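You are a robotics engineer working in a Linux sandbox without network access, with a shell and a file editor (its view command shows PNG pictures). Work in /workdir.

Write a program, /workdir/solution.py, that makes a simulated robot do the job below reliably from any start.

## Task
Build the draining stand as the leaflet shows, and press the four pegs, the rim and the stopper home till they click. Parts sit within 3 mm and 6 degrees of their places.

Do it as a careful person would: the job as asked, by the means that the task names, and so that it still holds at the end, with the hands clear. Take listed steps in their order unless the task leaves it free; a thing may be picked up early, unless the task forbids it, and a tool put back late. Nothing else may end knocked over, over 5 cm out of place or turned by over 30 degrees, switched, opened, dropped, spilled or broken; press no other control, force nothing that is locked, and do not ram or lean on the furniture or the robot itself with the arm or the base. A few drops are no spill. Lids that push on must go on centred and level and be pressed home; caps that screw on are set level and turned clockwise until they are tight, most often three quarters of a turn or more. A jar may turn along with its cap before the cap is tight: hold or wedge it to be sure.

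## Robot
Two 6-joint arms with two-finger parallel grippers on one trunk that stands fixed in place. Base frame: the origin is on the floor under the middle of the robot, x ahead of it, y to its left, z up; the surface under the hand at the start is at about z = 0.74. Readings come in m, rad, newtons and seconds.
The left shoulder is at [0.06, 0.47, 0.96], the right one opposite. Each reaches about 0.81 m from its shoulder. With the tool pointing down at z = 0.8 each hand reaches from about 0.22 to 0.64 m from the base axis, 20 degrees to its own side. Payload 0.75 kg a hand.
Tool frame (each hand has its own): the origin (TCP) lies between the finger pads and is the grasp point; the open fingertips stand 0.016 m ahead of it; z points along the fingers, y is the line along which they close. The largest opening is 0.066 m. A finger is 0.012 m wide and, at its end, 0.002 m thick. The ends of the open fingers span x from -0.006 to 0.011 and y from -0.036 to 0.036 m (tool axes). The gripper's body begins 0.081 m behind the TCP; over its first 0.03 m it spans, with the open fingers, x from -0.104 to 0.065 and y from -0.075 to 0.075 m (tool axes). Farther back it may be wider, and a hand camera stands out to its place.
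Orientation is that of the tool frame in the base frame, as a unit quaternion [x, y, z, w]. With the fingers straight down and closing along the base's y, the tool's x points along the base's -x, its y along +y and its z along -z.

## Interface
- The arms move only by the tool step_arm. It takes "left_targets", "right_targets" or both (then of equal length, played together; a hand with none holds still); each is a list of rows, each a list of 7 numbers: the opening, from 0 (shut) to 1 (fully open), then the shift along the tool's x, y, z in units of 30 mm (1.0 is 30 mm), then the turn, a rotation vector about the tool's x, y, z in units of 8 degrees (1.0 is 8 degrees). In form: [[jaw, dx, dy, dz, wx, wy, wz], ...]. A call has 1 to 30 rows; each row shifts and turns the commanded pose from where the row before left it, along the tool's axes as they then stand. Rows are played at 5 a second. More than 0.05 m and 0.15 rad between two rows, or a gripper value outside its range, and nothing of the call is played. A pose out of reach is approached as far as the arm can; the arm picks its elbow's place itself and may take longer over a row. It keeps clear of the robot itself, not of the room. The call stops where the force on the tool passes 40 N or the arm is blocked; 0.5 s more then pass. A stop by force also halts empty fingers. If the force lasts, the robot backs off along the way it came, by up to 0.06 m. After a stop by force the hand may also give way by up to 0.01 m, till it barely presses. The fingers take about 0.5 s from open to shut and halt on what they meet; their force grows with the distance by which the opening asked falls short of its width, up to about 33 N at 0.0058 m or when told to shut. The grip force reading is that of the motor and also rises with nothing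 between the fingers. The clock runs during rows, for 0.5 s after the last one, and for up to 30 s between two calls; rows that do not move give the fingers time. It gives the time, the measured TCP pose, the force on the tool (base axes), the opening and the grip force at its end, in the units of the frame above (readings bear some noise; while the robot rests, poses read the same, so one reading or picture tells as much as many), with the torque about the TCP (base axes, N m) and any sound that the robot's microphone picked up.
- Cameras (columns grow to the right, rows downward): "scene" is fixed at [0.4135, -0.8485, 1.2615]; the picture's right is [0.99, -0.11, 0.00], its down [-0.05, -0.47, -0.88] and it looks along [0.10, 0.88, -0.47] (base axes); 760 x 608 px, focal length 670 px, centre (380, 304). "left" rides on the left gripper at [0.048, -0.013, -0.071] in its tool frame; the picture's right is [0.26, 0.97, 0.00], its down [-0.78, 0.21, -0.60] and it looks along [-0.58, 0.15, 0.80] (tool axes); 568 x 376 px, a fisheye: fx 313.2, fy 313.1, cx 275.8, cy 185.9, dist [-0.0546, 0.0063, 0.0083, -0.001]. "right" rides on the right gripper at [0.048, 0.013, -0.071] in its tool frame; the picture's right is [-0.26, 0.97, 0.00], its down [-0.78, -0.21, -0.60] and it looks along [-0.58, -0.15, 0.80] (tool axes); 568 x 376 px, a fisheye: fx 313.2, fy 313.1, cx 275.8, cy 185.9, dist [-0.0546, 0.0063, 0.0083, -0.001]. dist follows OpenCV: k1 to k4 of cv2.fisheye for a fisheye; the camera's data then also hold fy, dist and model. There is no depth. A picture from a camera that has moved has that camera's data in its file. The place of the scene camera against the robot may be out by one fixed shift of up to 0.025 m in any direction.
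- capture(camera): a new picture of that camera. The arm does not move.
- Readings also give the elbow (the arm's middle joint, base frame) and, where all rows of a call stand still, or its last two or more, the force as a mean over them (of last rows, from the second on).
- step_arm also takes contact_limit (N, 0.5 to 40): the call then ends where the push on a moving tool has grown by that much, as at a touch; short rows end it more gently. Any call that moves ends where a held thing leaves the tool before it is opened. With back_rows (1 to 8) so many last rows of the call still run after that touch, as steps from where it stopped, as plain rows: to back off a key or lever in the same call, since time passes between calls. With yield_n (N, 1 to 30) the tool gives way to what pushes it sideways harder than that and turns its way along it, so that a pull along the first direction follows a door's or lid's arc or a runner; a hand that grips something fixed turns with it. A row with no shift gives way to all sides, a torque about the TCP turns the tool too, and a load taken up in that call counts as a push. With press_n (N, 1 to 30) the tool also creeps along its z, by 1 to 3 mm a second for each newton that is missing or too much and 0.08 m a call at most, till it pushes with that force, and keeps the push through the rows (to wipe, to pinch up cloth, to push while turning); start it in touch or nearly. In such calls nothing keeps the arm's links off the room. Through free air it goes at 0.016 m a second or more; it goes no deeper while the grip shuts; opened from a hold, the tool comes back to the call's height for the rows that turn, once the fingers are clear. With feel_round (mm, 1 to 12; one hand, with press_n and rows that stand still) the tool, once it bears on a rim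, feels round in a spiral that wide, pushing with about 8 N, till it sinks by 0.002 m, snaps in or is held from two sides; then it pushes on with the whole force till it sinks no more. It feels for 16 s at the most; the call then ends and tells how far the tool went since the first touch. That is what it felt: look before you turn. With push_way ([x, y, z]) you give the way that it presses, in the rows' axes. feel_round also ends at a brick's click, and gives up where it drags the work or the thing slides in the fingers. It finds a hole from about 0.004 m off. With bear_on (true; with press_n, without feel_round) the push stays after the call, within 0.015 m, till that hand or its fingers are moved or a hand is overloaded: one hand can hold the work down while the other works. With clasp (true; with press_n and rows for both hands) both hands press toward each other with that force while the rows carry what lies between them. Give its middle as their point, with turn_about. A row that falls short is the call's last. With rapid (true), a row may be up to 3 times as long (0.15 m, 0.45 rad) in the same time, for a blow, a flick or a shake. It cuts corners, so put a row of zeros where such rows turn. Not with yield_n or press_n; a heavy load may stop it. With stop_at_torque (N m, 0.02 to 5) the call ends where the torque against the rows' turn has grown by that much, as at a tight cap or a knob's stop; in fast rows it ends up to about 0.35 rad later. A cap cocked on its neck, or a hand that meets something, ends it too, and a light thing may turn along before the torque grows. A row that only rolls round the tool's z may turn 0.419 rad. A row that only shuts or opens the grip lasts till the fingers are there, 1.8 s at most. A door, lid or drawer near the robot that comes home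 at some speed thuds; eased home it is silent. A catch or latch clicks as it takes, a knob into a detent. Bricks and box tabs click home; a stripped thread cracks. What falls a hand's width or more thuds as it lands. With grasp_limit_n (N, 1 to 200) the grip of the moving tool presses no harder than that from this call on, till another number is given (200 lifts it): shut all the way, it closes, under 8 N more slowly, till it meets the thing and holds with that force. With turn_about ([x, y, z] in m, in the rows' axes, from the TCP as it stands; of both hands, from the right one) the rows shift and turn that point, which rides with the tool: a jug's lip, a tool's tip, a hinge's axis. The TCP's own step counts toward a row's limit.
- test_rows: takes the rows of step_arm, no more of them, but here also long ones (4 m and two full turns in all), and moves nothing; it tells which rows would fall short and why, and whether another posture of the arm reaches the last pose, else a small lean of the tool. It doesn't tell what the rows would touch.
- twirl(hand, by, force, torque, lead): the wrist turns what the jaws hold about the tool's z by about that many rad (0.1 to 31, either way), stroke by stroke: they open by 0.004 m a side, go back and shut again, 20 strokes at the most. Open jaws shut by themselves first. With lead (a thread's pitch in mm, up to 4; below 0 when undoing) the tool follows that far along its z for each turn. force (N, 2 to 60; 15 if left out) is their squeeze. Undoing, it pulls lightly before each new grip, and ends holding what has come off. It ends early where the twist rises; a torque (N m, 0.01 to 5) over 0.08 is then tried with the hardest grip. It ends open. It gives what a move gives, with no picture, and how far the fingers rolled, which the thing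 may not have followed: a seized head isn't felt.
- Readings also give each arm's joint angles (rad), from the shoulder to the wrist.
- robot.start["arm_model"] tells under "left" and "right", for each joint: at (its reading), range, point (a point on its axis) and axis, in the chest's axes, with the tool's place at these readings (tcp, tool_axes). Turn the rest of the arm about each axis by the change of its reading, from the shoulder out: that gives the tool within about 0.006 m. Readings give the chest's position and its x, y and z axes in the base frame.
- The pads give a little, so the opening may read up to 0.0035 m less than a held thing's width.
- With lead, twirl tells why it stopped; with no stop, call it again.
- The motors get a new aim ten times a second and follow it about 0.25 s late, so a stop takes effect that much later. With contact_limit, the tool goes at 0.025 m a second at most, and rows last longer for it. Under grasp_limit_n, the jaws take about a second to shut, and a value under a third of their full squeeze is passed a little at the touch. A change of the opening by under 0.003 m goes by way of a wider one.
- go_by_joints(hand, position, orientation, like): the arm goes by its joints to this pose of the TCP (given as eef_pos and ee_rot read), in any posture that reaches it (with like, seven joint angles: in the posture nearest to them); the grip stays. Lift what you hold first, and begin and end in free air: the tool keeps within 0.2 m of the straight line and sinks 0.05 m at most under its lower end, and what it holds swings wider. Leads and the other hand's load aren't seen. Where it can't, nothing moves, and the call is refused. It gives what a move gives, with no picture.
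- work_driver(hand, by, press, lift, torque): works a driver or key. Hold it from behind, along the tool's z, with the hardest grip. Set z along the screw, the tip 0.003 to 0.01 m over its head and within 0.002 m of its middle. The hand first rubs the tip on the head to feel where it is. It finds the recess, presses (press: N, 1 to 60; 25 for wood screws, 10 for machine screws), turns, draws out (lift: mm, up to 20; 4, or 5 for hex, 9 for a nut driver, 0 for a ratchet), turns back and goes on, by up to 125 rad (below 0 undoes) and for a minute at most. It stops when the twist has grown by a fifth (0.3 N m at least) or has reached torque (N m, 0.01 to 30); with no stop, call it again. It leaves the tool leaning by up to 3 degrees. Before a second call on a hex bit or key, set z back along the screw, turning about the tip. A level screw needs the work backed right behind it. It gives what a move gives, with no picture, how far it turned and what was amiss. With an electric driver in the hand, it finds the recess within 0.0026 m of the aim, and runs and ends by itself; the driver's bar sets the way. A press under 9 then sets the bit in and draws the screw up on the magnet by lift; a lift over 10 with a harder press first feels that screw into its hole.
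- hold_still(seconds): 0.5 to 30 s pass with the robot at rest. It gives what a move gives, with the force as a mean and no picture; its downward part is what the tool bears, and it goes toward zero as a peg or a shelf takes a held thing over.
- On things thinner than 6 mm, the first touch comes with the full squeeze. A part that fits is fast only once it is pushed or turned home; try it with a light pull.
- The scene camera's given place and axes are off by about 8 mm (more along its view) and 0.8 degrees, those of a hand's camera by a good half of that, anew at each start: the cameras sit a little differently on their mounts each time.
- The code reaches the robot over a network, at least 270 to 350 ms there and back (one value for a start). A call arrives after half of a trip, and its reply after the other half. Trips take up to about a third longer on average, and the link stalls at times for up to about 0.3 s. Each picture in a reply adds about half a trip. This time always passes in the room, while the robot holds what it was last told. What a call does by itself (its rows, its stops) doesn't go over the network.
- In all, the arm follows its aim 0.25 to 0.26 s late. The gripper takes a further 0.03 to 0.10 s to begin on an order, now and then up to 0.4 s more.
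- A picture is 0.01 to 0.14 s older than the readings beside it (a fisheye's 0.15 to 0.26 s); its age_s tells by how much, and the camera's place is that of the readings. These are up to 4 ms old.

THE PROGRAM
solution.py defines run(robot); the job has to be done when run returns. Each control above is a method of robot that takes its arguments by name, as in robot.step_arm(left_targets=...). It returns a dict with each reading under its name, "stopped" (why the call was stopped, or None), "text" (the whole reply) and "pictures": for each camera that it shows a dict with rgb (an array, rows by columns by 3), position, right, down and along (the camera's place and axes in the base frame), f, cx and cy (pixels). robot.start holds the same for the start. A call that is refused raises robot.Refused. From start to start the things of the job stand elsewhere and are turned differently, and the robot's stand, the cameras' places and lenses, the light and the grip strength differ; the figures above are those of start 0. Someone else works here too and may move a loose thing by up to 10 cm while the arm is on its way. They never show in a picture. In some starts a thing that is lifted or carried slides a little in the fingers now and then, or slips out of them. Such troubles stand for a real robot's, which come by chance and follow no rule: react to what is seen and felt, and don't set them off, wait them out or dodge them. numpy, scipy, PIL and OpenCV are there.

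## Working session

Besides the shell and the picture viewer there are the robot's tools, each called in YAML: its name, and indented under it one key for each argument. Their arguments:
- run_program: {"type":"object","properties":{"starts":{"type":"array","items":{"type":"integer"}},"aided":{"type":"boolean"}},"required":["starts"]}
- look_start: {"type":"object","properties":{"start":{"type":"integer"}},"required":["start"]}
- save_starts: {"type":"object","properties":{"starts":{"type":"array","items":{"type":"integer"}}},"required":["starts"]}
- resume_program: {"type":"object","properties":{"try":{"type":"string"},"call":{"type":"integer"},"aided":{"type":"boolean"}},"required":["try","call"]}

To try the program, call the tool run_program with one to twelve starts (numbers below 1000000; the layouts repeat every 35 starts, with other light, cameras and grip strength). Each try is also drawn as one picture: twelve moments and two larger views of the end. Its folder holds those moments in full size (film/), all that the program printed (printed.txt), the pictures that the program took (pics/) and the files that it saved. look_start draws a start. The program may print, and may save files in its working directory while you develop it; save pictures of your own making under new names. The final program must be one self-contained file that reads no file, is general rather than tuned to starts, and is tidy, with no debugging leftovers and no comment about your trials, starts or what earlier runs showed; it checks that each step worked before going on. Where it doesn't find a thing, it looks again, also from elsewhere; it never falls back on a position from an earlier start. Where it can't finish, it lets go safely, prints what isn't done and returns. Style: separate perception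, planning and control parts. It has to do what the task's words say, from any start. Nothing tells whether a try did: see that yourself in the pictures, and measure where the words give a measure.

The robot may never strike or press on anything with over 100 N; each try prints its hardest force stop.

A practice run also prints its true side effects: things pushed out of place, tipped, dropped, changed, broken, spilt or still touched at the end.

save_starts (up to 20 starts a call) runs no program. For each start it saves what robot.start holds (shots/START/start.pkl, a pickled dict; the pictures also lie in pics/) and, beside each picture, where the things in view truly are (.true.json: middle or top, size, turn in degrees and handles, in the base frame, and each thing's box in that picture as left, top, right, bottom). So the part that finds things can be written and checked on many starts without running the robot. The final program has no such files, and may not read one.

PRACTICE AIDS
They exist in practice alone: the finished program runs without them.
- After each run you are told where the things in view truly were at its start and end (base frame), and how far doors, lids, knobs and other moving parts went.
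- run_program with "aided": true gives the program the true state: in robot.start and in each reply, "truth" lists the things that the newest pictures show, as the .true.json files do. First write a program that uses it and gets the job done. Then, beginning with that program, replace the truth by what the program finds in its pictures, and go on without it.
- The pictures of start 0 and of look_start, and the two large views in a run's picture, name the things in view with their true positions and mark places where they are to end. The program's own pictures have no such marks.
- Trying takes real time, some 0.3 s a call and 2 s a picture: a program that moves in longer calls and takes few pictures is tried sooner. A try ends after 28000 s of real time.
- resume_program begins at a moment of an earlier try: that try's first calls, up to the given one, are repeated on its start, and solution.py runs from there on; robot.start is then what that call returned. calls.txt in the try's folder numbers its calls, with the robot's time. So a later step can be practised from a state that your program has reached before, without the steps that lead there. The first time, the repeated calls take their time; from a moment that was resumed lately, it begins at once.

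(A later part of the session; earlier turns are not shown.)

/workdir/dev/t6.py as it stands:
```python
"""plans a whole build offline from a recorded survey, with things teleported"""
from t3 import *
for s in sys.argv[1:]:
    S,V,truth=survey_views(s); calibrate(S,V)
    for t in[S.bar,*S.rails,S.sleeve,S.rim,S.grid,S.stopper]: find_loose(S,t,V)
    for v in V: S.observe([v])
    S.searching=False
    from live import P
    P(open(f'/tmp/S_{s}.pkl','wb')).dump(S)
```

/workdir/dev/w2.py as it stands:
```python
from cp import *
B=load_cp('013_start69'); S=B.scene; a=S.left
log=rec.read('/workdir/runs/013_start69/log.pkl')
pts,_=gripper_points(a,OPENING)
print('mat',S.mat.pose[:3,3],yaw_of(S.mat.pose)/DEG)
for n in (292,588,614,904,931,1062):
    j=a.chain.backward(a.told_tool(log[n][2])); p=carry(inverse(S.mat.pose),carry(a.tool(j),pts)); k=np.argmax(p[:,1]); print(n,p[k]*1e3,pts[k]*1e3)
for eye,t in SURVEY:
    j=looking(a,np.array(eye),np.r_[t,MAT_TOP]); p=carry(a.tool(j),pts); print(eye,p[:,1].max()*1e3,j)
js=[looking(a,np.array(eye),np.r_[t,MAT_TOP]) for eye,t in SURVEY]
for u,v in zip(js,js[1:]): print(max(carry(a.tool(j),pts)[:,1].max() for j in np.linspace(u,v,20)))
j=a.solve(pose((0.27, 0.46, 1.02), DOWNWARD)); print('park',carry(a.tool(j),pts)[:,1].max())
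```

```bash
cd /workdir/dev && sed -i 's/find_loose(S,t,V)/find_loose(S,t,V,0.6)/' t3.py t6.py && python w2.py | cut -c1-200; cat ../src/l_job.py
```

```text
mat [0.48 0.01 0.75] -0.1327410406241634
292 [-155.68  610.53  311.92] [ 65.  -4. -80.]
588 [-134.1   611.69  434.91] [  32.   32. -200.]
614 [-130.57  609.65  307.85] [ 65. -24. -80.]
904 [-149.89  610.79  312.41] [ 65.  -4. -80.]
931 [-113.69  610.69  309.74] [ 65. -24. -80.]
1062 [-120.71  615.52  433.92] [  32.   32. -200.]
(0.36, 0.17, 1.1) 211.86995464151542 [ 0.76  0.36  1.15  0.01  1.61 -0.08]
(0.43, 0.25, 1.05) 276.9155200680518 [ 0.55  0.35  1.33  0.08  1.4  -0.76]
(0.26, 0.13, 1.06) 170.68670272464686 [0.99 0.27 1.43 0.02 1.49 0.15]
(0.27, 0.31, 1.06) 377.2329078182724 [ 0.57 -0.13  1.94  0.04  1.42  0.15]
(0.46, 0.34, 1.07) 407.8849946028714 [ 0.29  0.35  1.27  0.02  1.5  -0.12]
(0.47, 0.49, 1.05) 547.5022528066756 [-0.01  0.37  1.32  0.    1.56 -0.6 ]
(0.26, 0.47, 1.06) 549.9975385020347 [-0.03 -0.34  2.14  0.03  1.41 -0.13]
(0.37, 0.52, 1.05) 544.2400218156458 [ 0.03 -0.09  1.95 -0.13  1.34 -1.63]
0.2769155200680518
0.2769155200680518
0.3772329078182724
0.4078849946028714
0.5475022528066756
0.5521444457564603
0.5520307964295987
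park 0.5320000029403
from k_control import *  # DEV
# ======================================================================================
# Control, part 2: both hands and their cameras together.
# ======================================================================================

# Where the camera looks from and to in the survey, for the left hand; the right one mirrors it.
SURVEY = [((0.36, 0.17, 1.10), (0.54, 0.04)), ((0.43, 0.25, 1.05), (0.53, 0.06)), ((0.26, 0.13, 1.06), (0.40, 0.03)),
          ((0.27, 0.31, 1.06), (0.42, 0.28)), ((0.46, 0.34, 1.07), (0.66, 0.30)), ((0.47, 0.49, 1.05), (0.60, 0.44)),
          ((0.26, 0.47, 1.06), (0.42, 0.49)), ((0.37, 0.52, 1.05), (0.38, 0.41))]
AROUND = np.array([(0, 0, 0), (1, 0, 0), (-1, 0, 0), (0, 1, 0), (0, -1, 0)])


class Crew:
    """Both hands: keeps them out of each other's way and looks through their cameras."""

    def __init__(self, robot):
        self.scene, self.ear = Scene(robot.start), Ear()
        self.hands = {arm: Hand(robot, self.scene, arm, self.ear) for arm in self.scene.arms}
        self.random = np.random.default_rng(0)

    def park(self, arm):
        self.hands[arm].travel(arm.solve(pose((0.27, 0.46 * arm.side, 1.02), DOWNWARD)))

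    def go(self, arm, goal, gap=None, then=()):
        """Takes an arm to a posture; the other one makes way if it is near that or the postures to come."""
        scene, other, postures = self.scene, self.scene.other(arm), np.array([goal, *then])
        if np.isnan(postures).any():
            raise Setback(f"the {arm.name} arm cannot reach")
        near = Room(scene, arm, OPENING)
        near.obstacles, near.floor = arm_body(other), 0
        if near.clearance(postures).min() < 18 * MM or route(Room(scene, arm), goal) is None:
            self.park(other)
        self.hands[arm].travel(goal, gap)

    def look(self, arms, *suspects):
        """Takes a picture with each of some arms and learns from them; tells which of the suspects were seen."""
        views = [self.hands[arm].snap() for arm in arms]
        self.scene.observe(views, *suspects)
        return [thing for thing in suspects if self.scene.shows(views, thing)]

    def watch(self, arm, points, own=(), then=(), afresh=False):
        """Brings an idle arm's camera to where it sees some points, clear of the other arm's postures to come."""
        scene, worker = self.scene, self.scene.other(arm)
        beside = [worker.camera()[:3, 3]] + [arm.camera()[:3, 3]] * afresh
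        keep_off = [body for joints in then for body in arm_body(worker, joints)]
        now = 0 if afresh else view_worth(scene, arm, arm.joints, points, own, beside)
        for _ in range(3 if now < 0.6 else 0):
            goal, worth = vantage(scene, arm, points, own, beside, keep_off, self.random)
            hook('say', f'   watch {now:.2f} -> {worth:.2f}')  # DEV
            if worth < 1.35 * now + 0.02:
                return
            if route(Room(scene, arm), goal) is not None:
                return self.hands[arm].travel(goal, OPENING)

    def confirm(self, arms, thing, *others):
        """Looks at a thing that may have moved, if need be from elsewhere too; tells whether it was seen."""
        if thing in self.look(arms, *others, thing):
            return True
        for arm in sorted(self.scene.free_arms(), key=lambda each: each is arms[0]):
            self.watch(arm, carry(thing.pose, thing.shape.skin[::len(thing.shape.skin) // 20]), [thing], afresh=True)
            if thing in self.look([arm], *others, thing):
                return True
        return False

    def survey(self, wander=0.0):
        """Views of the whole table, from points that stray from the usual ones by up to some distance."""
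        scene, views = self.scene, []
        for arm in scene.free_arms():
            self.park(scene.other(arm))
            for eye, target in SURVEY:
                mirror, stray = np.array([1, arm.side, 1]), self.random.uniform(-wander, wander, 3) * (1, 1, 0)
                stray[1] = -abs(stray[1]) if eye[1] > 0.4 else stray[1]
                goal = looking(arm, (eye + stray) * mirror, np.r_[target, MAT_TOP] * mirror)
                if within_limits(arm, goal):
                    self.hands[arm].travel(goal, OPENING)
                    views.append(self.hands[arm].snap())
        return views

    def scan(self, middle, earlier):
        """Views of the table round a point, from other sides than some earlier views."""
        scene, views = self.scene, []
        points = np.r_[middle[:2], MAT_TOP + 25 * MM] + np.vstack([AROUND * 0.04, AROUND[1:] * 0.1])
        for arm in sorted(scene.free_arms(), key=lambda each: norm(each.chain.shoulder - middle)):
            for _ in range(3):
                beside = [view.picture.pose[:3, 3] for view in earlier + views]
                goal, worth = vantage(scene, arm, points, (), beside, (), self.random, 0.2)
                if worth > 0 and route(Room(scene, arm), goal) is not None:
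                    self.hands[arm].travel(goal, OPENING)
                    views.append(self.hands[arm].snap())
                    scene.enter(views[-1])
        return views

    def seek(self, thing, hints=()):
        """Finds a thing again: near where it last was, or else anywhere on the table. What lies near that place may have been knocked."""
        scene, views, middle = self.scene, [], thing.middle
        near = [other for other in scene.known(thing, scene.mat) if not (other.rests_on or other.holder)
                and other.shape.distance(carry(inverse(other.pose), middle[None]))[0] < 0.13]
        with scene.search():
            for wander, least in ((None, 0.6), (None, 0.55), (0.0, 0.5), (0.04, 0.42)):
                for view in self.scan(middle, views) if wander is None else self.survey(wander):
                    scene.observe([view], *near * (not views))
                    views.append(view)
                if views and (find_carrier(scene, thing, views) if thing.kind in CARRIERS
                              else find_fallen(scene, thing, views, least, [thing.pose, thing.taken_from, *hints])):
                    for view in views:
                        scene.observe([view])
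                    return
        raise DeadEnd(f"the {thing.kind.name} cannot be found")

    def miss(self, thing):
        """Follows up a thing that is not seen at its place: what carries it has moved, or else it is lost."""
        carrier, before = thing if thing.kind in CARRIERS else thing.rests_on, thing.middle
        if carrier:
            self.seek(carrier)
        if thing is not carrier and norm(thing.middle - before) < 5 * MM:
            thing.lose()


# ======================================================================================
# Control, part 3: handling the parts.
# ======================================================================================

PUSHES = (3, 7, 11, 15)     # N, one after the other until a part clicks


class Handler:
    """Picks things up, puts them down or into their seats, and slides the base."""

    def __init__(self, crew):
        self.crew, self.scene, self.hands, self.ear = crew, crew.scene, crew.hands, crew.ear

    def grip(self, thing, grasp):
        """Closes a hand on a thing, after a look at whether it is still there."""
        arm, hand, name = grasp.arm, self.hands[grasp.arm], thing.kind.name
        hook('say', f' grip {name} {arm.name} cost {grasp.cost:.1f} {grasp.hold.point} lean {angle_between((thing.pose @ grasp.tool)[:3, 2], -EZ) / DEG:.0f} gap {grasp.gap * 1e3:.0f}')  # DEV
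        planned = thing.pose @ grasp.tool
        over = arm.solve(shifted(planned, HOVER * EZ))
        self.crew.go(arm, over, None if np.isnan(over).any() else hand.widest(over, grasp.gap), [arm.solve(planned)])
        if not self.crew.confirm([arm], thing, *filter(None, [thing.rests_on])):
            self.crew.miss(thing)
            raise Setback(f"the {name} is not where it was")
        tool = thing.pose @ grasp.tool
        if norm(difference(tool, planned) * np.repeat([1, 0.05], 3)) > 8 * MM or norm(arm.joints - over) > 0.1:
            raise Setback(f"the {name} lies otherwise than it seemed")
        hand.glide(shifted(tool, 11 * MM * EZ), 10 * MM, gap=grasp.gap)
        if hand.settle(tool, 1.4 * MM, PINCH)[2] > (max(grasp.hold.depth, 2) + 2) * MM:
            raise Setback(f"the fingers do not get down beside the {name}")
        if grasp.hold.shallow:
            hand.glide(shifted(tool, -3 * MM * EZ), 2 * MM, push=0)
        hand.shut()
        self.ear.clicked = False
        hook('say', f'   gripped {arm.gap * 1e3:.1f} of {grasp.hold.width}')  # DEV
        if not max(grasp.width - 4.5 * MM, 1.5 * MM) < arm.gap < grasp.width + 2.5 * MM:
            raise Setback(f"the grip on the {name} is {arm.gap / MM:.0f} mm wide")

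    def take(self, thing, grasp):
        self.grip(thing, grasp)
        thing.attach(grasp.arm)
        pinch = carry(thing.unknown.value, np.array(grasp.hold.point) * MM)
        if abs(pinch[1]) < 5 * MM:
            thing.unknown.value = shifted(thing.unknown.value, -pinch[1] * EY)
        self.scene.shake([thing], thing.play(scatter(0.8 * MM, 1.5 * DEG), carry(grasp.arm.tool(), PINCH)))

    def lift(self, thing):
        self.hands[thing.holder].rise(35 * MM)
        seen = self.crew.look([thing.holder], thing)
        hook('held', self, thing, seen)  # DEV

    def let_go(self, arm, gap=None):
        thing, hand = self.scene.held(arm), self.hands[arm]
        if thing:
            thing.detach()
        hand.open(gap or release_gap(arm.gap + 1 * MM))

    def set_down(self, thing, places):
        """Puts a held thing on the table, at the first of some places that will do; if it cannot rest so, it topples."""
        scene, arm, hand = self.scene, thing.holder, self.hands[thing.holder]
        place = next((chosen for place in places if (chosen := choose_placing(scene, thing, place[None], arm.gap)) is not None), None)
        if place is None:
            raise Setback(f"the {thing.kind.name} cannot be put down as it is held")

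        def tool(height):
            return shifted(place, height * MM * EZ) @ inverse(thing.unknown.value)

        self.crew.go(arm, arm.solve(tool(35)), then=[arm.solve(tool(0))])
        scene.shake([thing], thing.sliding(1 * MM, 2 * DEG))
        self.crew.look([arm], thing)
        hand.glide(tool(7))
        hand.glide(tool(0), 4 * MM, push=1)
        self.let_go(arm)
        if unrest(thing.kind, place) > 10 * DEG:
            thing.lose()
            hand.glide(arm.tool() @ pose(-30 * MM * EZ), 6 * MM)
            return hand.rise(HOVER)
        landed = shifted(place, (thing.middle - carry(place, thing.shape.middle)) * (1, 1, 0))
        thing.expect(landed, thing.play(lying_flat(2 * MM, 3 * DEG, 0.3 * MM, 0.3 * DEG), place=landed) + thing.spin(landed, 3 * DEG), scene.mat)
        hand.rise(HOVER)
        if not self.crew.confirm([arm], thing):
            thing.lose()

    def discard(self, thing):
        """Puts a held thing on some free spot: in a pose in which it rests, or failing that as it hangs."""
        resting_ways = [turn(EZ * yaw) @ rest for rest in thing.kind.rests for yaw in np.arange(0, 360, 45) * DEG]
        spots = [itertools.islice(free_spots(self.scene, thing, ways, (), thing.holder), 30) for ways in (resting_ways, [thing.pose[:3, :3]])]
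        self.set_down(thing, itertools.chain(*spots))

    def put_aside(self, thing, grasp, place):
        hook('say', f' aside {thing.kind.name} to {place[:3, 3] * 1e3} yaw {yaw_of(place) / DEG:.0f}')  # DEV
        self.take(thing, grasp)
        self.lift(thing)
        self.set_down(thing, [place])

    def haul(self, shift):
        """Slides the base by one of its walls."""
        scene, base = self.scene, self.scene.base
        grasp = haul_grasp(scene, shift)
        if grasp is None:
            raise Setback("no hand can slide the base")
        arm, hand = grasp.arm, self.hands[grasp.arm]
        self.grip(base, grasp)
        start = arm.tool()
        try:
            hand.glide(shifted(start, 0.1 * shift + 2.5 * MM * EZ), 5 * MM)
            hand.glide(shifted(start, shift + 1.5 * MM * EZ), 8 * MM)
        finally:
            scene.shake(scene.stand(), lying_flat(4 * MM, 3 * DEG, 0, 0), pose((arm.tool()[:3, 3] - start[:3, 3]) * (1, 1, 0)))
        self.let_go(arm)
        hand.rise(2 * HOVER)
        if not self.crew.confirm([arm], base):
            self.crew.seek(base)
        hook('say', f'   hauled {base.pose[:3, 3] * 1e3} {yaw_of(base.pose) / DEG:.1f}')  # DEV

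    def bring_over(self, step, afresh):
        """Holds a part over its seat and measures both with both cameras."""
        scene, part, kind, arm = self.scene, step.part, step.part.kind, step.part.holder
        idle = scene.other(arm)
        for _ in range(2):
            place = choose_placing(scene, part, step.release_place[None], arm.gap)
            if place is None:
                raise Setback(f"the {kind.name} cannot be put in as it is held")
            over, *then = [arm.solve(step.tool(place, height)) for height in (kind.entry + 15, kind.drop, 55)]
            self.crew.go(arm, over, then=then)
            mouths = feet_of(kind, step.place) + (kind.entry + 3) * MM * EZ
            ring = np.vstack([AROUND * 9 * MM + np.abs(AROUND).sum(axis=1, keepdims=True) * 6 * MM * EZ, AROUND[1:] * 6 * MM + 25 * MM * EZ])
            self.crew.watch(idle, (mouths[:, None] + ring).reshape(-1, 3), [part], then, afresh)
            scene.shake([part], part.sliding(1 * MM, 2 * DEG))
            seen = self.crew.look([arm, idle], scene.base, part)
            hook('report', self, step, f'over {[t.kind.name for t in seen]}')  # DEV
            if scene.base not in seen and not self.crew.confirm([idle], scene.base):
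                self.crew.seek(scene.base)
            elif part not in seen and not self.crew.confirm([arm], part):
                raise Setback(f"the {kind.name} is not seen in the hand")
            beside, _, lean = step.errors()
            if beside < 9 * MM and lean < 5 * DEG:
                return
        raise Setback(f"the {kind.name} does not come to hang over its seat")

    def enter(self, step, spread):
        """Lowers a part lightly until it passes the mouth of its seat; it goes up again where it meets the rim."""
        part, kind, hand = step.part, step.part.kind, self.hands[step.part.holder]
        place, feet = step.nearest_place(), carry(part.unknown.value, carry(inverse(part.pose), feet_of(kind, part.pose)))
        aside = spread * turn(EZ * self.crew.random.uniform(0, np.pi))[0]
        for offset in (0 * aside, aside, -aside):
            hand.settle(shifted(step.tool(place, kind.entry + 3), offset), 0.8 * MM, feet)
            hook('report', self, step, 'aligned')  # DEV
            hand.glide(shifted(step.tool(place, kind.entry - 7), offset), 3 * MM)
            hook('report', self, step, 'pecked')  # DEV
            if step.engaged:
                return
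            hand.glide(shifted(hand.arm.tool(), 9 * MM * EZ), 5 * MM)
        raise Setback(f"the {kind.name} does not enter its seat")

    def press(self, step):
        """Pushes a part home: harder and harder until it clicks, if it is one that does."""
        kind, hand, place = step.part.kind, self.hands[step.part.holder], step.nearest_place()
        for push in PUSHES if kind.clicks else PUSHES[:1]:
            hand.glide(step.tool(place, 0), 4 * MM, push=push)
            hook('report', self, step, f'press {push}')  # DEV
            if self.ear.clicked or step.height < -4 * MM:
                break
        step.presses += 1

    def is_in(self, step):
        """Whether a part that was pushed into its seat can be let go; if in doubt, it is looked at."""
        part, arm = step.part, step.part.holder
        if self.ear.clicked or (not part.kind.clicks and step.engaged and step.height < (3.5 + part.kind.drop) * MM):
            return True
        self.hands[arm].relax()
        self.scene.shake([part], part.sliding(2 * MM, 3 * DEG))
        self.crew.look([arm, self.scene.other(arm)], self.scene.base, part)
        hook('report', self, step, 'doubted')  # DEV
        return self.ear.clicked or step.engaged

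    def withdraw(self, step):
        """Draws a held part out of its seat, unless it clicks as the load comes off."""
        hand = self.hands[step.part.holder]
        hand.glide(shifted(hand.arm.tool(), 2.5 * MM * EZ))
        if not self.ear.clicked:
            self.lift(step.part)

    def leave(self, step):
        """Lets go of a part in its seat, and sees whether it is home."""
        scene, part, kind, arm = self.scene, step.part, step.part.kind, step.part.holder
        place = step.nearest_place()
        self.let_go(arm, arm.gap + 5 * MM if kind.drop else None)
        part.expect(place, part.play(lying_flat(1 * MM, 1 * DEG, 3 * MM, 1.5 * DEG), place=place) + part.spin(place, 3 * DEG), scene.base)
        step.clicked |= self.ear.clicked
        self.hands[arm].rise(HOVER)
        step.clicked |= self.ear.clicked
        seen = self.crew.confirm([arm, scene.other(arm)], part, scene.base)
        hook('report', self, step, f'left {seen} {step.clicked} rel {(inverse(scene.base.pose) @ part.pose)[:3, 3] * 1e3}')  # DEV
        if not (step.clicked or seen):
            part.lose()
            raise Setback(f"the {kind.name} is not seen in its seat")
        if not (step.clicked or step.home and step.fast):
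            raise Setback(f"the {kind.name} is not home")
        part.rests_on = scene.base

    def recover(self):
        """Opens fingers that hold nothing, and takes the hands up from whatever they are near."""
        for arm, hand in self.hands.items():
            if not self.scene.held(arm) and hand.jaw == 0:
                self.let_go(arm, hand.width + 8 * MM)
                hand.rise(HOVER)
            if Room(self.scene, arm).clearance(arm.joints[None])[0] < 8 * MM:
                hand.rise(30 * MM)


# ======================================================================================
# The job.
# ======================================================================================


class Builder:
    """Works through the leaflet, and tries a step again when it does not work."""

    def __init__(self, robot):
        self.crew = Crew(robot)
        self.scene, self.handler, self.stretches = self.crew.scene, Handler(self.crew), []
        self.base_suits = ([], np.zeros(3))     # the stretch for which the base's place was last looked into, and that place

    def steps(self):
        return [step for stretch in self.stretches for step in stretch]

    def take_stock(self, attempt):
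        scene = self.scene
        views = self.crew.survey(0.02 * attempt)
        agreement = calibrate(scene, views)
        hook('say', f'stock {agreement:.2f} cast {scene.left.cast} {scene.right.cast}')  # DEV
        if agreement < 0.5:
            raise Setback("the mat and the base are not made out")
        for thing in (scene.bar, *scene.rails, scene.sleeve, scene.rim, scene.grid, scene.stopper):
            find_loose(scene, thing, views, 0.4)
        for view in views:
            scene.observe([view])
        scene.searching, self.stretches = False, leaflet(scene)

    def seat_of(self, part):
        return next(step.place for step in self.steps() if step.part is part)

    def find_all(self):
        for thing in self.scene.things:
            if not thing.found:
                self.crew.seek(thing, [self.seat_of(thing)])

    def remove(self, thing, keep_out):
        """Puts a thing on a free spot outside some obstacles."""
        _, grasp, place = plan_staging(self.scene, thing, self.seat_of(thing), keep_out)
        if grasp is None:
            raise Setback(f"the {thing.kind.name} cannot be taken out of the way")
        self.handler.put_aside(thing, grasp, place)
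        self.find_all()

    def make_room(self, thing, keep_out=()):
        """Removes the neighbours that keep the hands from a thing; tells whether there were any."""
        neighbours = crowding(self.scene, thing)
        for other in neighbours:
            self.remove(other, [(ELBOW_ROOM, pose(thing.middle)), *keep_out])
        return bool(neighbours)

    def bring_base(self, stretch, attempt):
        """Slides the base to where the hands can best do the rest of a stretch, after clearing its way."""
        scene, handler = self.scene, self.handler
        for thing in filter(None, map(scene.held, scene.arms)) if attempt else ():
            handler.discard(thing)
        self.find_all()
        shift = choose_shift(scene, [step for step in stretch if not step.done])
        hook('say', f'base shift {shift * 1e3}')  # DEV
        if norm(shift) == 0:
            return
        for arm in filter(scene.held, scene.arms):
            self.crew.park(arm)
        for thing in in_the_way(scene, shift):
            self.make_room(thing, lanes(scene, shift))
            self.remove(thing, lanes(scene, shift))
        for leg in legs_of(shift):
            handler.haul(leg)

    def prepare(self, stretch):
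        """Looks into the base's place at the start of a stretch, and whenever the base has moved."""
        if self.base_suits[0] is not stretch or norm(self.scene.base.middle - self.base_suits[1]) > 12 * MM:
            self.persist(self.bring_base, stretch, attempts=5)
            self.base_suits = (stretch, self.scene.base.middle)

    def choose_part(self, step):
        """Gives a step the one of the like parts that is best to take; returns that grasp, or None."""
        best, chosen = None, step
        rivals = [other for other in self.steps() if other is not step and other.part.kind is step.part.kind and other.part.found and not other.done]
        for other in [step] + rivals * (not step.engaged and not entangled(self.scene, step.part)):
            if best is None or best.cost > 1.2:
                grasp = best_grasp(self.scene, other.part, step.release_place[None], beat=best.cost - 0.4 if best else np.inf)
                best, chosen = (grasp, other) if grasp else (best, chosen)
        step.part, chosen.part = chosen.part, step.part
        return best

    def fetch(self, step):
        """Takes a step's part with a grip that suits its seat, by way of a better spot if need be."""
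        grasp = self.choose_part(step)
        if grasp is None and not step.engaged and self.make_room(step.part):
            grasp = self.choose_part(step)
        scene, part, place = self.scene, step.part, step.release_place
        if not step.engaged and (grasp is None or grasp.cost > 2.5):
            cost, first, spot = plan_staging(scene, part, place, straight_on=True)
            hook('say', f' direct {grasp and grasp.cost} staged {cost}')  # DEV
            if first and (grasp is None or cost < grasp.cost):
                self.handler.put_aside(part, first, spot)
                self.find_all()
                grasp = best_grasp(scene, part, place[None])
        if grasp is None:
            raise Setback(f"no hand can take the {part.kind.name} to its seat")
        self.handler.take(part, grasp)

    def insert(self, step, attempt):
        """Takes a held part over its seat, into it and home."""
        scene, handler = self.scene, self.handler
        try:
            if not step.engaged:
                handler.bring_over(step, afresh=attempt % 3 == 2)
                handler.enter(step, spread=min(attempt, 3) * 0.6 * MM)
            if not step.part.kind.drop:
                handler.press(step)
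        except Setback:
            if not (step.part.holder and (self.crew.ear.clicked or step.engaged)):
                raise
        finally:
            scene.shake(scene.stand(), lying_flat(0.7 * MM, 0.3 * DEG, 0, 0))
            for carrier in step.carriers:
                scene.shake([carrier.part], lying_flat(0.25 * MM, 0.1 * DEG, 0, 0))
        if not handler.is_in(step):
            raise Setback(f"the {step.part.kind.name} has not gone into its seat")

    def mount(self, stretch, step, attempt):
        """Does a step, or goes on with it from wherever its part is."""
        scene, handler = self.scene, self.handler
        for other in filter(None, map(scene.held, scene.arms)):
            if other is not step.part:
                handler.discard(other)
        self.find_all()
        if step.home and step.fast and not step.part.holder:
            step.part.rests_on = scene.base
            return
        if not step.engaged:
            self.prepare(stretch)
            if step.part.holder and choose_placing(scene, step.part, step.release_place[None], step.part.holder.gap) is None:
                handler.discard(step.part)
        if not step.part.holder:
            self.fetch(step)
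            if not step.engaged:
                handler.lift(step.part)
            elif step.presses % 2 == 0 and step.presses and not step.home:
                handler.withdraw(step)
        if not self.crew.ear.clicked:
            self.insert(step, attempt)
        handler.leave(step)

    def inspect(self, attempt):
        """Looks over the stand from both sides; a part that is not seen at home is no longer done."""
        scene, steps = self.scene, [step for step in self.steps() if step.done and not step.clicked]
        for arm in scene.arms:
            self.crew.watch(arm, np.array([step.part.middle for step in steps]), scene.stand(), afresh=True)
        views = [self.crew.hands[arm].snap() for arm in scene.arms]
        scene.observe(views, scene.base, *(step.part for step in steps))
        for step in steps:
            found, agreement = tally([view.fits[step.part] for view in views])
            hook('say', f'   inspect {step.part.kind.name} {found:.0f} {agreement:.2f} {np.array(step.errors()) * (1e3, 1e3, 1 / DEG)}')  # DEV
            if not step.home:
                step.part.rests_on = None
            elif agreement < 0.25 and sum(fit.shown for view in views if (fit := view.fits[step.part])) > 60:
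                step.part.lose()

    def persist(self, action, *arguments, attempts):
        """Tries an action until it works or runs into a second dead end; tells whether it worked."""
        dead_ends = 0
        for attempt in range(attempts):
            try:
                if attempt:
                    self.handler.recover()
                action(*arguments, attempt)
                return True
            except (Setback, np.linalg.LinAlgError) as setback:
                print(f"Setback: {setback}.")
                hook('say', f'SETBACK {setback}')  # DEV
                dead_ends += isinstance(setback, DeadEnd)
                if dead_ends == 2:
                    break
        return False

    def build(self):
        """Does all steps that are still open; tells whether they worked."""
        for stretch in self.stretches:
            for step in stretch:
                if not step.done: hook('checkpoint', self, step.part)  # DEV
                if not step.done and not self.persist(self.mount, stretch, step, attempts=12):
                    return False
        return True

    def finish(self, attempt):
        """Puts down whatever is still held and takes both hands clear."""
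        self.handler.recover()
        for thing in filter(None, map(self.scene.held, self.scene.arms)):
            self.handler.discard(thing)
        for arm in self.scene.arms:
            self.crew.park(arm)

    def work(self):
        try:
            if self.stretches or self.persist(self.take_stock, attempts=3):
                if self.build() and self.persist(self.inspect, attempts=2):
                    self.build()
        finally:
            self.persist(self.finish, attempts=3)
        self.report()

    def report(self):
        left = [step.part.kind.name for step in self.steps() if not step.done]
        silent = [step.part.kind.name for step in self.steps() if step.done and step.part.kind.clicks and not step.clicked]
        if silent:
            print("Pressed home, but not heard to click:", ", ".join(silent))
        if left or not self.stretches:
            print("Not done:", ", ".join(left) or "the whole stand")
        elif not silent:
            print("The stand is built.")


def run(robot):
    Builder(robot).work()
```

```bash
cd /workdir && cat src/h_finding.py; ls runs
```

```text
from g_scene import *  # DEV
# ======================================================================================
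# Perception, part 4: finding the kit with arms that are not yet calibrated, and finding loose things.
# ======================================================================================


def lock_on_mat(scene, view):
    """Corrects a rough belief by laying the mat, less the base, over the blue of a picture."""
    scene.enter(view)
    picture, mat = view.picture, scene.mat
    pixels = np.mgrid[4:picture.width:7, 4:picture.height:7].reshape(2, -1).T
    blue, *others = (picture.colours[colour][pixels[:, 1], pixels[:, 0]] for colour in (BLUE, WOOD, BROWN, GREEN, BLACK))
    usable = picture.open_at(pixels) & (np.max(others, axis=0) < 0.3) & (picture.sights(pixels)[:, 2] < -0.35)
    blue, sights, eye = blue[usable], picture.sights(pixels[usable]), picture.pose[:3, 3]
    base_place = inverse(mat.pose) @ scene.base.pose

    def expected(place, width):
        start, ways = carry(inverse(place), eye), sights @ place[:3, :3]

        def outside(shape, frame, z):
            points = carry(inverse(frame), start + ways * ((z - start[2]) / ways[:, 2])[:, None])
            return (np.abs(points[:, :2]) - shape.high[:2]).max(axis=1)

        inside = np.min([-outside(MAT.shape, np.eye(4), 0)] + [outside(BASE.shape, base_place, z) for z in (0, 17 * MM)], axis=0)
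        return 0.5 + 0.5 * np.tanh(inside / width)

    rows, place = scene.against_camera(view, mat), mat.pose
    stiffness = np.linalg.inv(scene.belief.spread(rows) + FIT_NOISE)
    for width in np.repeat([40, 25, 15, 9, 5], 5) * MM:
        now = expected(place, width)
        slope = np.stack([(expected(nudged(place, 1e-5 * step), width) - now) / 1e-5 for step in np.eye(6)], axis=1)
        information = 0.3 * slope.T @ slope
        place = nudged(place, np.linalg.solve(information + stiffness, 0.3 * slope.T @ (blue - now) - stiffness @ difference(place, mat.pose)))
    moved = difference(place, mat.pose)
    scene.belief.learn(rows, information, (information + stiffness) @ moved, scatter(3 * MM, 0.4 * DEG))


def orient_base(scene, views):
    """Tells which way round the base lies, from its cup, spout and studs."""
    base, scores = scene.base, []
    for half_turn in (np.eye(4), flat_pose(0, 0, 0, np.pi)):
        fits = [align(view.picture, base.shape, base.pose @ half_turn, scatter(2 * MM, 0.5 * DEG), scene.bodies(base)) for view in views]
        scores.append(sum(fit.found for fit in fits if fit))
    if scores[1] > scores[0]:
        base.unknown.value = base.pose @ flat_pose(0, 0, 0, np.pi)


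def lay_out_kit(scene):
    """Expects the holders on the mat, and the hoops and pegs in them."""
    for holder, place, slots, parts in ((scene.hoop_holder, HOOP_HOLDER_PLACE, HOOP_SLOTS, scene.hoops),
                                        (scene.peg_holder, PEG_HOLDER_PLACE, PEG_SLOTS, scene.pegs)):
        holder.expect(scene.mat.pose @ place, lying_flat(5 * MM, 1.5 * DEG), scene.mat)
        for part, slot in zip(parts, slots):
            part.expect(holder.pose @ slot, part.play(lying_flat(0.5 * MM, 0.7 * DEG, 0.3 * MM, 1.2 * DEG), place=holder.pose @ slot), holder)
            part.rests_on = holder


def balance(scene, arm, views):
    """Finds a camera's colour cast from the tints of the mat, the base and the holders."""
    swatches = ((scene.mat, (-0.225, 0.21), range(-140, 141, 40), range(-380, 381, 40), 0),
                (scene.base, (0, 0), (-100, -50, 0, 50), (-40, -20, 35), FLOOR),
                (scene.peg_holder, (0.09, -0.215), (-17, 17), (-45, 0, 45), 22),
                (scene.hoop_holder, (0.11, -0.28), (-44, 44), (-72, -36, 0, 36, 72), 22))
    casts = [[] for _ in swatches]
    for view in views:
        scene.enter(view)
        tints = view.picture.tints()
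        for found, (thing, tint, xs, ys, z) in zip(casts, swatches):
            pixels = view.picture.project(carry(thing.pose, np.array(list(itertools.product(xs, ys, [z]))) * MM))
            column, row = np.rint(pixels[view.picture.open_at(pixels)]).astype(int).T
            found += list((tints[row, column] - tint)[view.picture.colours[thing.kind.colour][row, column] > 0.5])
    arm.cast = np.mean([np.median(found, axis=0) for found in casts if len(found) > 10] or [(0, 0)], axis=0)
    for view in views:
        view.picture.colours = view.picture.classify(arm.cast)


# Each round through the views starts from a share of the first doubt, and trusts a single fit more than the last round did.
CALIBRATION = ((1.0, scatter(3 * MM, 0.6 * DEG), 1), (0.3, scatter(1 * MM, 0.25 * DEG), -1), (0.1, scatter(0.3 * MM, 0.1 * DEG), 1), (0.05, FIT_NOISE, -1))


def calibrate(scene, views):
    """Finds the errors of both arms and the fixed part of the kit from the survey's views; tells how well they agree."""
    for arm in scene.arms:
        scene.fit_mount(arm, [view for view in views if view.arm is arm])
    scene.mat.expect(MAT_PLACE, lying_flat(60 * MM, 3 * DEG))
    scene.base.expect(MAT_PLACE @ BASE_PLACE, lying_flat(12 * MM, 3 * DEG), scene.mat)
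    for _ in range(2):
        for arm in scene.arms:
            arm.distrust()
        scene.mat.expect(scene.mat.pose, lying_flat(60 * MM, 3 * DEG))
        scene.base.expect(scene.mat.pose @ BASE_PLACE, lying_flat(12 * MM, 3 * DEG), scene.mat)
        for view in views:
            lock_on_mat(scene, view)
    lay_out_kit(scene)
    for arm in scene.arms:
        balance(scene, arm, [view for view in views if view.arm is arm])
    rough = scene.belief.covariance.copy()
    for share, noise, order in CALIBRATION:
        scene.belief.covariance, scene.noise = share * rough, noise
        for view in views[::order]:
            scene.observe([view])
        orient_base(scene, views)
        hook('pass', scene, views)  # DEV
    return tally([fit for view in views for fit in view.fits.values()])[1]


CELL = 4 * MM
WORK_AREA = (-0.19, 0.37, -0.62, 0.62)      # the table top round the middle of the mat: x from, to, y from, to
VIEW_NOISE = scatter(0.6 * MM, 0.3 * DEG)


class FloorMap:
    """Where, seen from above, several views agree on a colour that no known thing accounts for."""

    def __init__(self, scene, views, height, by_spots, unsure):
        x0, x1, y0, y1 = WORK_AREA + np.repeat(scene.mat.pose[:2, 3], 2)
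        self.cells = np.stack(np.meshgrid(np.arange(x0, x1, CELL), np.arange(y0, y1, CELL), [0.0], indexing="ij"), axis=-1)[:, :, 0]
        self.levels = scene.level(self.cells)
        self.cells[..., 2] = self.levels + height
        points, self.sightings = self.cells.reshape(-1, 3), []
        for view in views:
            picture, eye = view.picture, view.picture.pose[:3, 3]
            pixels = picture.project(points + (22 * MM * unit((eye - points) * (1, 1, 0.3)) if by_spots else 0))
            shown = np.flatnonzero(picture.open_at(pixels) & (unit(points - eye)[:, 2] < -0.3))
            beyond = points[shown] + (points[shown] - eye) * (height / (eye[2] - points[shown, 2]))[:, None]
            shown = shown[~hidden(scene.bodies(scene.mat, None if by_spots else scene.base, *unsure) + scene.surroundings(), eye, beyond, 3 * MM)]
            weight = np.zeros(len(points))
            weight[shown] = np.linalg.norm(points[shown] - eye, axis=1) ** -3
            self.sightings.append((view, pixels.reshape(self.cells.shape[:2] + (2,)), weight.reshape(self.cells.shape[:2])))

    def evidence(self, colour):
        total, count = 0, 1e-9
        for view, pixels, weight in self.sightings:
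            total, count = total + weight * sample(view.coloured(colour), pixels), count + weight
        told = (count > 0.1) & ((colour != WHITE) | (self.levels > TABLE_TOP))
        return np.where(told, total / (count + 8) - 0.3, -0.25).astype(np.float32)


def resting(shape, rotation, x, y, level):
    """The pose in which a thing, so turned, rests on a level with its middle over a point."""
    middle = rotation @ shape.middle
    return pose((x - middle[0], y - middle[1], level - (shape.skin @ rotation[2]).min()), rotation)


def footprint(shape, rotation):
    flat = (shape.skin - shape.middle) @ rotation[:2].T / CELL
    half = int(shape.size / CELL) + 3
    image = np.zeros((2 * half + 1,) * 2, np.uint8)
    cv2.fillConvexPoly(image, cv2.convexHull(np.rint(flat[:, ::-1] + half).astype(np.int32)), 1)
    return image.astype(np.float32)


def guesses(scene, kind, views, unsure=()):
    """Poses in which a loose thing of a kind may lie, with the covariance of each; the unsure things hide nothing."""
    found = []
    for rest in kind.rests:
        height = np.ptp(kind.shape.skin @ rest[2])
        floor = FloorMap(scene, views, 0.6 * height, kind is SLEEVE, unsure)
        evidence = floor.evidence(kind.colour)
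        upright = abs(rest[2, 2]) > 0.9
        period = 2 * np.pi if kind in (HOOP, PEG, STOPPER) and not upright else np.pi
        yaws = [0.0] if kind.round and upright else np.arange(0, period, 7.5 * DEG if kind.shape.size > 0.06 else 30 * DEG)
        prints = [footprint(kind.shape, turn(EZ * yaw) @ rest) for yaw in yaws]
        scores = np.array([cv2.filter2D(evidence, -1, p, borderType=cv2.BORDER_CONSTANT) / p.sum() for p in prints])
        for _ in range(3):
            _, i, k = np.unravel_index(np.argmax(scores), scores.shape)
            order = np.argsort(-scores[:, i, k])[:1 if kind.shape.size > 0.06 else None]
            for n in order if scores[:, i, k].max() > -0.2 else ():
                x, y = floor.cells[i, k, :2]
                found.append((scores[n, i, k], turn(EZ * yaws[n]) @ rest, x, y))
            near = np.linalg.norm(floor.cells[..., :2] - floor.cells[i, k, :2], axis=-1) < 0.03
            scores[:, near | (cv2.warpAffine(prints[order[0]], np.array([[1., 0, k - len(prints[0]) // 2], [0, 1, i - len(prints[0]) // 2]]), near.shape[::-1]) > 0)] = -1
    best = max((score for score, *_ in found), default=0)
    return [guess for score, rotation, x, y in found if score + 0.3 > 0.6 * (best + 0.3) for guess in supports(scene, kind, rotation, x, y)]


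def supports(scene, kind, rotation, x, y):
    """How a thing may rest over a point: flat on the mat or the table, or leaning on the mat's edge."""
    shape = kind.shape
    on_mat = np.mean(scene.level(carry(resting(shape, rotation, x, y, 0), shape.skin)) > TABLE_TOP)
    local = carry(inverse(scene.mat.pose), (x, y, 0))
    beyond = np.abs(local[:2]) - MAT.shape.high[:2]
    shift, yaw = (9 * MM, 12 * DEG) if kind is SLEEVE else (4 * MM, 4 * DEG if shape.size > 0.06 else 12 * DEG)
    flat = [level for level, possible in ((MAT_TOP, on_mat > 0.3), (TABLE_TOP, on_mat < 0.2)) if possible]
    options = [(resting(shape, rotation, x, y, level), lying_flat(shift, yaw, 0.2 * MM, 0.2 * DEG), 1.0) for level in flat]
    if 0 < on_mat < 0.75:
        axis = int(np.argmax(beyond))
        hinge = np.cross(EZ, scene.mat.pose[:3, axis] * np.sign(local[axis]))
        reach = np.ptp(shape.skin @ rotation.T @ np.cross(hinge, EZ))
        for share in (0.95, 0.5):
            tilt = np.arctan2(MAT_TOP - TABLE_TOP, share * reach)
            place = resting(shape, turn(hinge * tilt) @ rotation, x, y, TABLE_TOP)
            options.append((place, lying_flat(shift, yaw, 1.5 * MM, 0.3 * tilt), 0.9 if beyond.max() > -4 * MM else 0.75))
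    return options


def hidden(bodies, eye, points, grown):
    """Which points lie behind some bodies."""
    behind = np.zeros(len(points), bool)
    for shape, place in bodies:
        behind[~behind] = shape.hides(carry(inverse(place), eye), carry(inverse(place), points[~behind]), grown)
    return behind


def strays(scene, view, shape):
    """For each pixel: 1 where it has a shape's colour and nothing known accounts for that, 0 where something does, else -1."""
    picture = view.picture
    coloured = (np.max([view.coloured(colour) for colour in shape.colours], axis=0) > 0.5) & (picture.blocked == 0)
    rows, columns = np.nonzero(cv2.dilate(coloured.astype(np.uint8), np.ones((3, 3))))
    ends = picture.on_level(np.c_[columns, rows], TABLE_TOP)
    alike = [body for body in scene.bodies() if body[0].colours & shape.colours] + scene.surroundings()
    image = np.full(coloured.shape, -1, np.float32)
    image[rows, columns] = (carry(inverse(scene.mat.pose), ends)[:, 0] > TABLE_FRONT) & ~hidden(alike, picture.pose[:3, 3], ends, 2.5 * MM)
    return image


class Cloud:
    """Where in the space over the table several views agree on stray colours of a shape."""

    def __init__(self, scene, views, shape):
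        x0, x1, y0, y1 = WORK_AREA + np.repeat(scene.mat.pose[:2, 3], 2)
        self.corner = np.array([x0, y0, TABLE_TOP + CELL / 2])
        size = (np.array([x1 - x0, y1 - y0, 0.13]) / CELL).astype(int)
        images, votes = [strays(scene, view, shape) for view in views], np.zeros(size, np.uint8)
        for view, image in zip(views, images):
            pixels = 2 * np.argwhere(image[::2, ::2] > 0)[:, ::-1]
            for layer in range(size[2]):
                cells = np.rint((view.picture.on_level(pixels, self.corner[2] + layer * CELL) - self.corner) / CELL).astype(int)
                votes[tuple(cells[np.all((cells >= 0) & (cells < size), axis=1)].T)] += 1
        cells = np.argwhere(votes >= 2)
        self.points, total, count = self.corner + cells * CELL, np.zeros(len(cells)), 1
        for view, image in zip(views, images):
            pixels = view.picture.project(self.points)
            told = view.picture.open_at(pixels)
            told[told] = ~hidden(scene.bodies(), view.picture.pose[:3, 3], self.points[told], 0)
            column, row = np.rint(pixels * told[:, None]).astype(int).T
            total, count = total + told * image[row, column], count + told * np.abs(image[row, column])
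        self.strengths, evidence = np.maximum(total / count, 0), np.zeros(size, np.float32)
        evidence[tuple(cells.T)] = self.strengths
        self.blurred = {blur: ndimage.gaussian_filter(evidence, blur) for blur in (0.5, 1.5)}

    def at(self, points, blur):
        return ndimage.map_coordinates(self.blurred[blur], np.moveaxis((points - self.corner) / CELL, -1, 0), order=1)


def fallen_guesses(scene, kind, views):
    """Poses in which a fallen thing may lie, on whatever it has landed; the search anneals from many attitudes at once."""
    shape, cloud, random = kind.shape, Cloud(scene, views, kind.shape), np.random.default_rng(0)
    if cloud.strengths.max(initial=0) < 0.4:
        return []
    skin = random.choice(shape.skin, 50)
    inner, outer = (skin + depth * shape.outward(skin) - shape.middle for depth in (-2 * MM, 7 * MM))
    tilts = np.arange(0, min(angle_between(kind.rests[-1][:, 2], EZ) + 46 * DEG, 181 * DEG), 45 * DEG)
    attitudes = np.array([about_z(yaw * DEG) @ about_x(tilt) for tilt in tilts for yaw in range(0, 360, 30)])
    turns = np.repeat(attitudes[:, None], 200, axis=1)
    anchors = random.choice(cloud.points, turns.shape[:2], p=cloud.strengths ** 3 / np.sum(cloud.strengths ** 3))
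    middles = anchors - np.einsum("aijk,aik->aij", turns, random.choice(inner, turns.shape[:2]))
    each = np.arange(len(attitudes))[:, None]
    for spread in 0.72 ** np.arange(9):
        filled, around = (cloud.at(middles[:, :, None] + probes @ np.swapaxes(turns, 2, 3), 1.5 if spread > 0.3 else 0.5).mean(axis=2)
                          for probes in (inner, outer[::2]))
        straying = np.linalg.norm(turns - attitudes[:, None], axis=(2, 3)) / np.sqrt(2)
        scores = (filled - 0.4 * around) / (1 + 0.5 * straying ** 2)
        order = np.argsort(-scores, axis=1)[:, np.arange(100) % 5]
        best = scores.max(axis=1), turns[each, order][:, 0], middles[each, order][:, 0]
        noise = random.standard_normal(order.shape + (6,)) * spread * (np.arange(100) >= 5)[:, None]
        turns = Rotation.from_rotvec(0.25 * noise[..., 3:].reshape(-1, 3)).as_matrix().reshape(order.shape + (3, 3)) @ turns[each, order]
        middles = middles[each, order] + 0.2 * shape.size * noise[..., :3]
    places = pose(best[2] - best[1] @ shape.middle, best[1])
    scores = best[0] * [1 - 0.15 * ramp(unrest(kind, place), 0, 30 * DEG) for place in places]
    chosen = []
    for k in np.argsort(-scores)[:np.sum(scores > 0.7 * scores.max())]:
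        if len(chosen) < 16 and not any(same_pose(kind, places[k], other) for other in chosen):
            chosen.append(places[k])
    return [(place, scatter(3 * MM, min(6 * MM / shape.size, 14 * DEG)), 0.97) for place in chosen]


def unrest(kind, place):
    """By what angle a pose differs from the ways in which a thing lies on a level surface."""
    return min(abs(angle_between(place[:3, 2], EZ) - angle_between(rest[:, 2], EZ)) for rest in kind.rests)


def same_pose(kind, a, b):
    """Whether two poses of a thing are about alike."""
    limit = min(8 * MM / kind.shape.size, 20 * DEG)
    return norm(carry(a, kind.shape.middle) - carry(b, kind.shape.middle)) < 6 * MM and angle_between(a[:3, 2], b[:3, 2]) < limit \
        and (kind.round or abs(a[:3, 0] @ b[:3, 0]) > np.cos(limit))


def taken(scene, thing, place):
    """Whether a pose of a thing is filled by a known thing that looks like it."""
    points = carry(place, thing.shape.skin[::2])
    return any(np.mean(shape.distance(carry(inverse(other), points)) < 2 * MM) > 0.35
               for shape, other in scene.bodies(thing) if shape.colours & thing.shape.colours)


def trial(scene, thing, place, covariance, views):
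    """Fits a guess to several views in turn: the pose that comes of it, and the share and the number of its edges that are found."""
    others, covariance = scene.bodies(*scene.riders(thing)), thing.play(covariance, place=place) + thing.spin(place, 7 * DEG)
    for view in views[:3]:
        fit = align(view.picture, thing.shape, place, covariance + FIT_NOISE, others, view.blobs)
        if fit and fit.agreement > 0.25:
            softened = np.linalg.solve(np.eye(6) + fit.information @ VIEW_NOISE, fit.information)
            place, covariance = fit.pose, np.linalg.inv(np.linalg.inv(covariance + FIT_NOISE) + 0.3 * softened)
    fits = [fit for fit in (refine(view.picture, thing.shape, place, place, VIEW_NOISE, others, (3, 2)) for view in views) if fit]
    return place, sum(fit.agreement * fit.share for fit in fits) / (sum(fit.share for fit in fits) + 0.15), tally(fits)[0]


def best_views(scene, thing, place, views, count):
    def worth(view):
        return shown_edges(view.picture, thing.shape, place, scene.bodies(*scene.riders(thing)))[1] / norm(view.picture.pose[:3, 3] - place[:3, 3])
    return sorted(views, key=worth, reverse=True)[:count]


def best_guess(scene, thing, candidates, views):
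    """The score, the fitted pose and the covariance of the candidate that the views bear out best."""
    best, most = (0.0, None, None), 0.0
    for place, covariance, liking in candidates:
        chosen = best_views(scene, thing, place, views, 4)
        fitted, agreement, found = trial(scene, thing, place, covariance, chosen)
        hook('trial', scene, thing, place, fitted, agreement * liking, chosen)  # DEV
        if agreement * liking * found ** 0.35 > most and not taken(scene, thing, fitted):
            best, most = (agreement * liking, fitted, covariance), agreement * liking * found ** 0.35
    return best


def find_loose(scene, thing, views, least, further=()):
    """Looks for a lost thing in some views, anywhere on the table and at some further guesses; it must score the least to be found."""
    score, place, covariance = best_guess(scene, thing, [*further, *guesses(scene, thing.kind, views)], views)
    if score > least:
        thing.expect(place, thing.play(np.minimum(covariance, scatter(2 * MM, 3 * DEG)), place=place) + thing.spin(place, 2 * DEG), scene.mat)
    hook('found', scene, thing, score)  # DEV
    return thing.found


def find_fallen(scene, thing, views, least, hints):
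    """Looks for a lost thing on the table, on other things and at some likely poses."""
    likely = [(place, scatter(3 * MM, 4 * DEG), 1.0) for place in hints]
    return find_loose(scene, thing, views, least, likely + fallen_guesses(scene, thing.kind, views))


def find_carrier(scene, thing, views):
    """Looks for the base or a holder anywhere on the table, and moves the parts on it along; tells whether it was found."""
    candidates = [(thing.pose, lying_flat(5 * MM, 2 * DEG), 1.0)]
    for place, _, _ in guesses(scene, thing.kind, views, scene.riders(thing)):
        yaw = yaw_of(thing.pose) + wrap(yaw_of(place) - yaw_of(thing.pose), np.pi)
        candidates.append((flat_pose(*place[:2, 3], scene.level(place[:3, 3]), yaw), lying_flat(8 * MM, 4 * DEG), 1.0))
    score, place, _ = best_guess(scene, thing, candidates, views)
    if score > 0.4:
        scene.shake(scene.riders(thing), lying_flat(2 * MM, 1 * DEG), place @ inverse(thing.pose))
    hook('found', scene, thing, score)  # DEV
    return score > 0.4
002_start1
004_start0
005_start8
006_start15
006_start8
007_start15
008_start0
008_start3
009_start0
009_start15
009_start17
009_start20
009_start21
009_start24
009_start28
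009_start29
009_start33
009_start34
009_start6
009_start7
010_start8
011_start8
012_start70
012_start77
012_start78
012_start99
013_start52
013_start64
013_start69
013_start77
```

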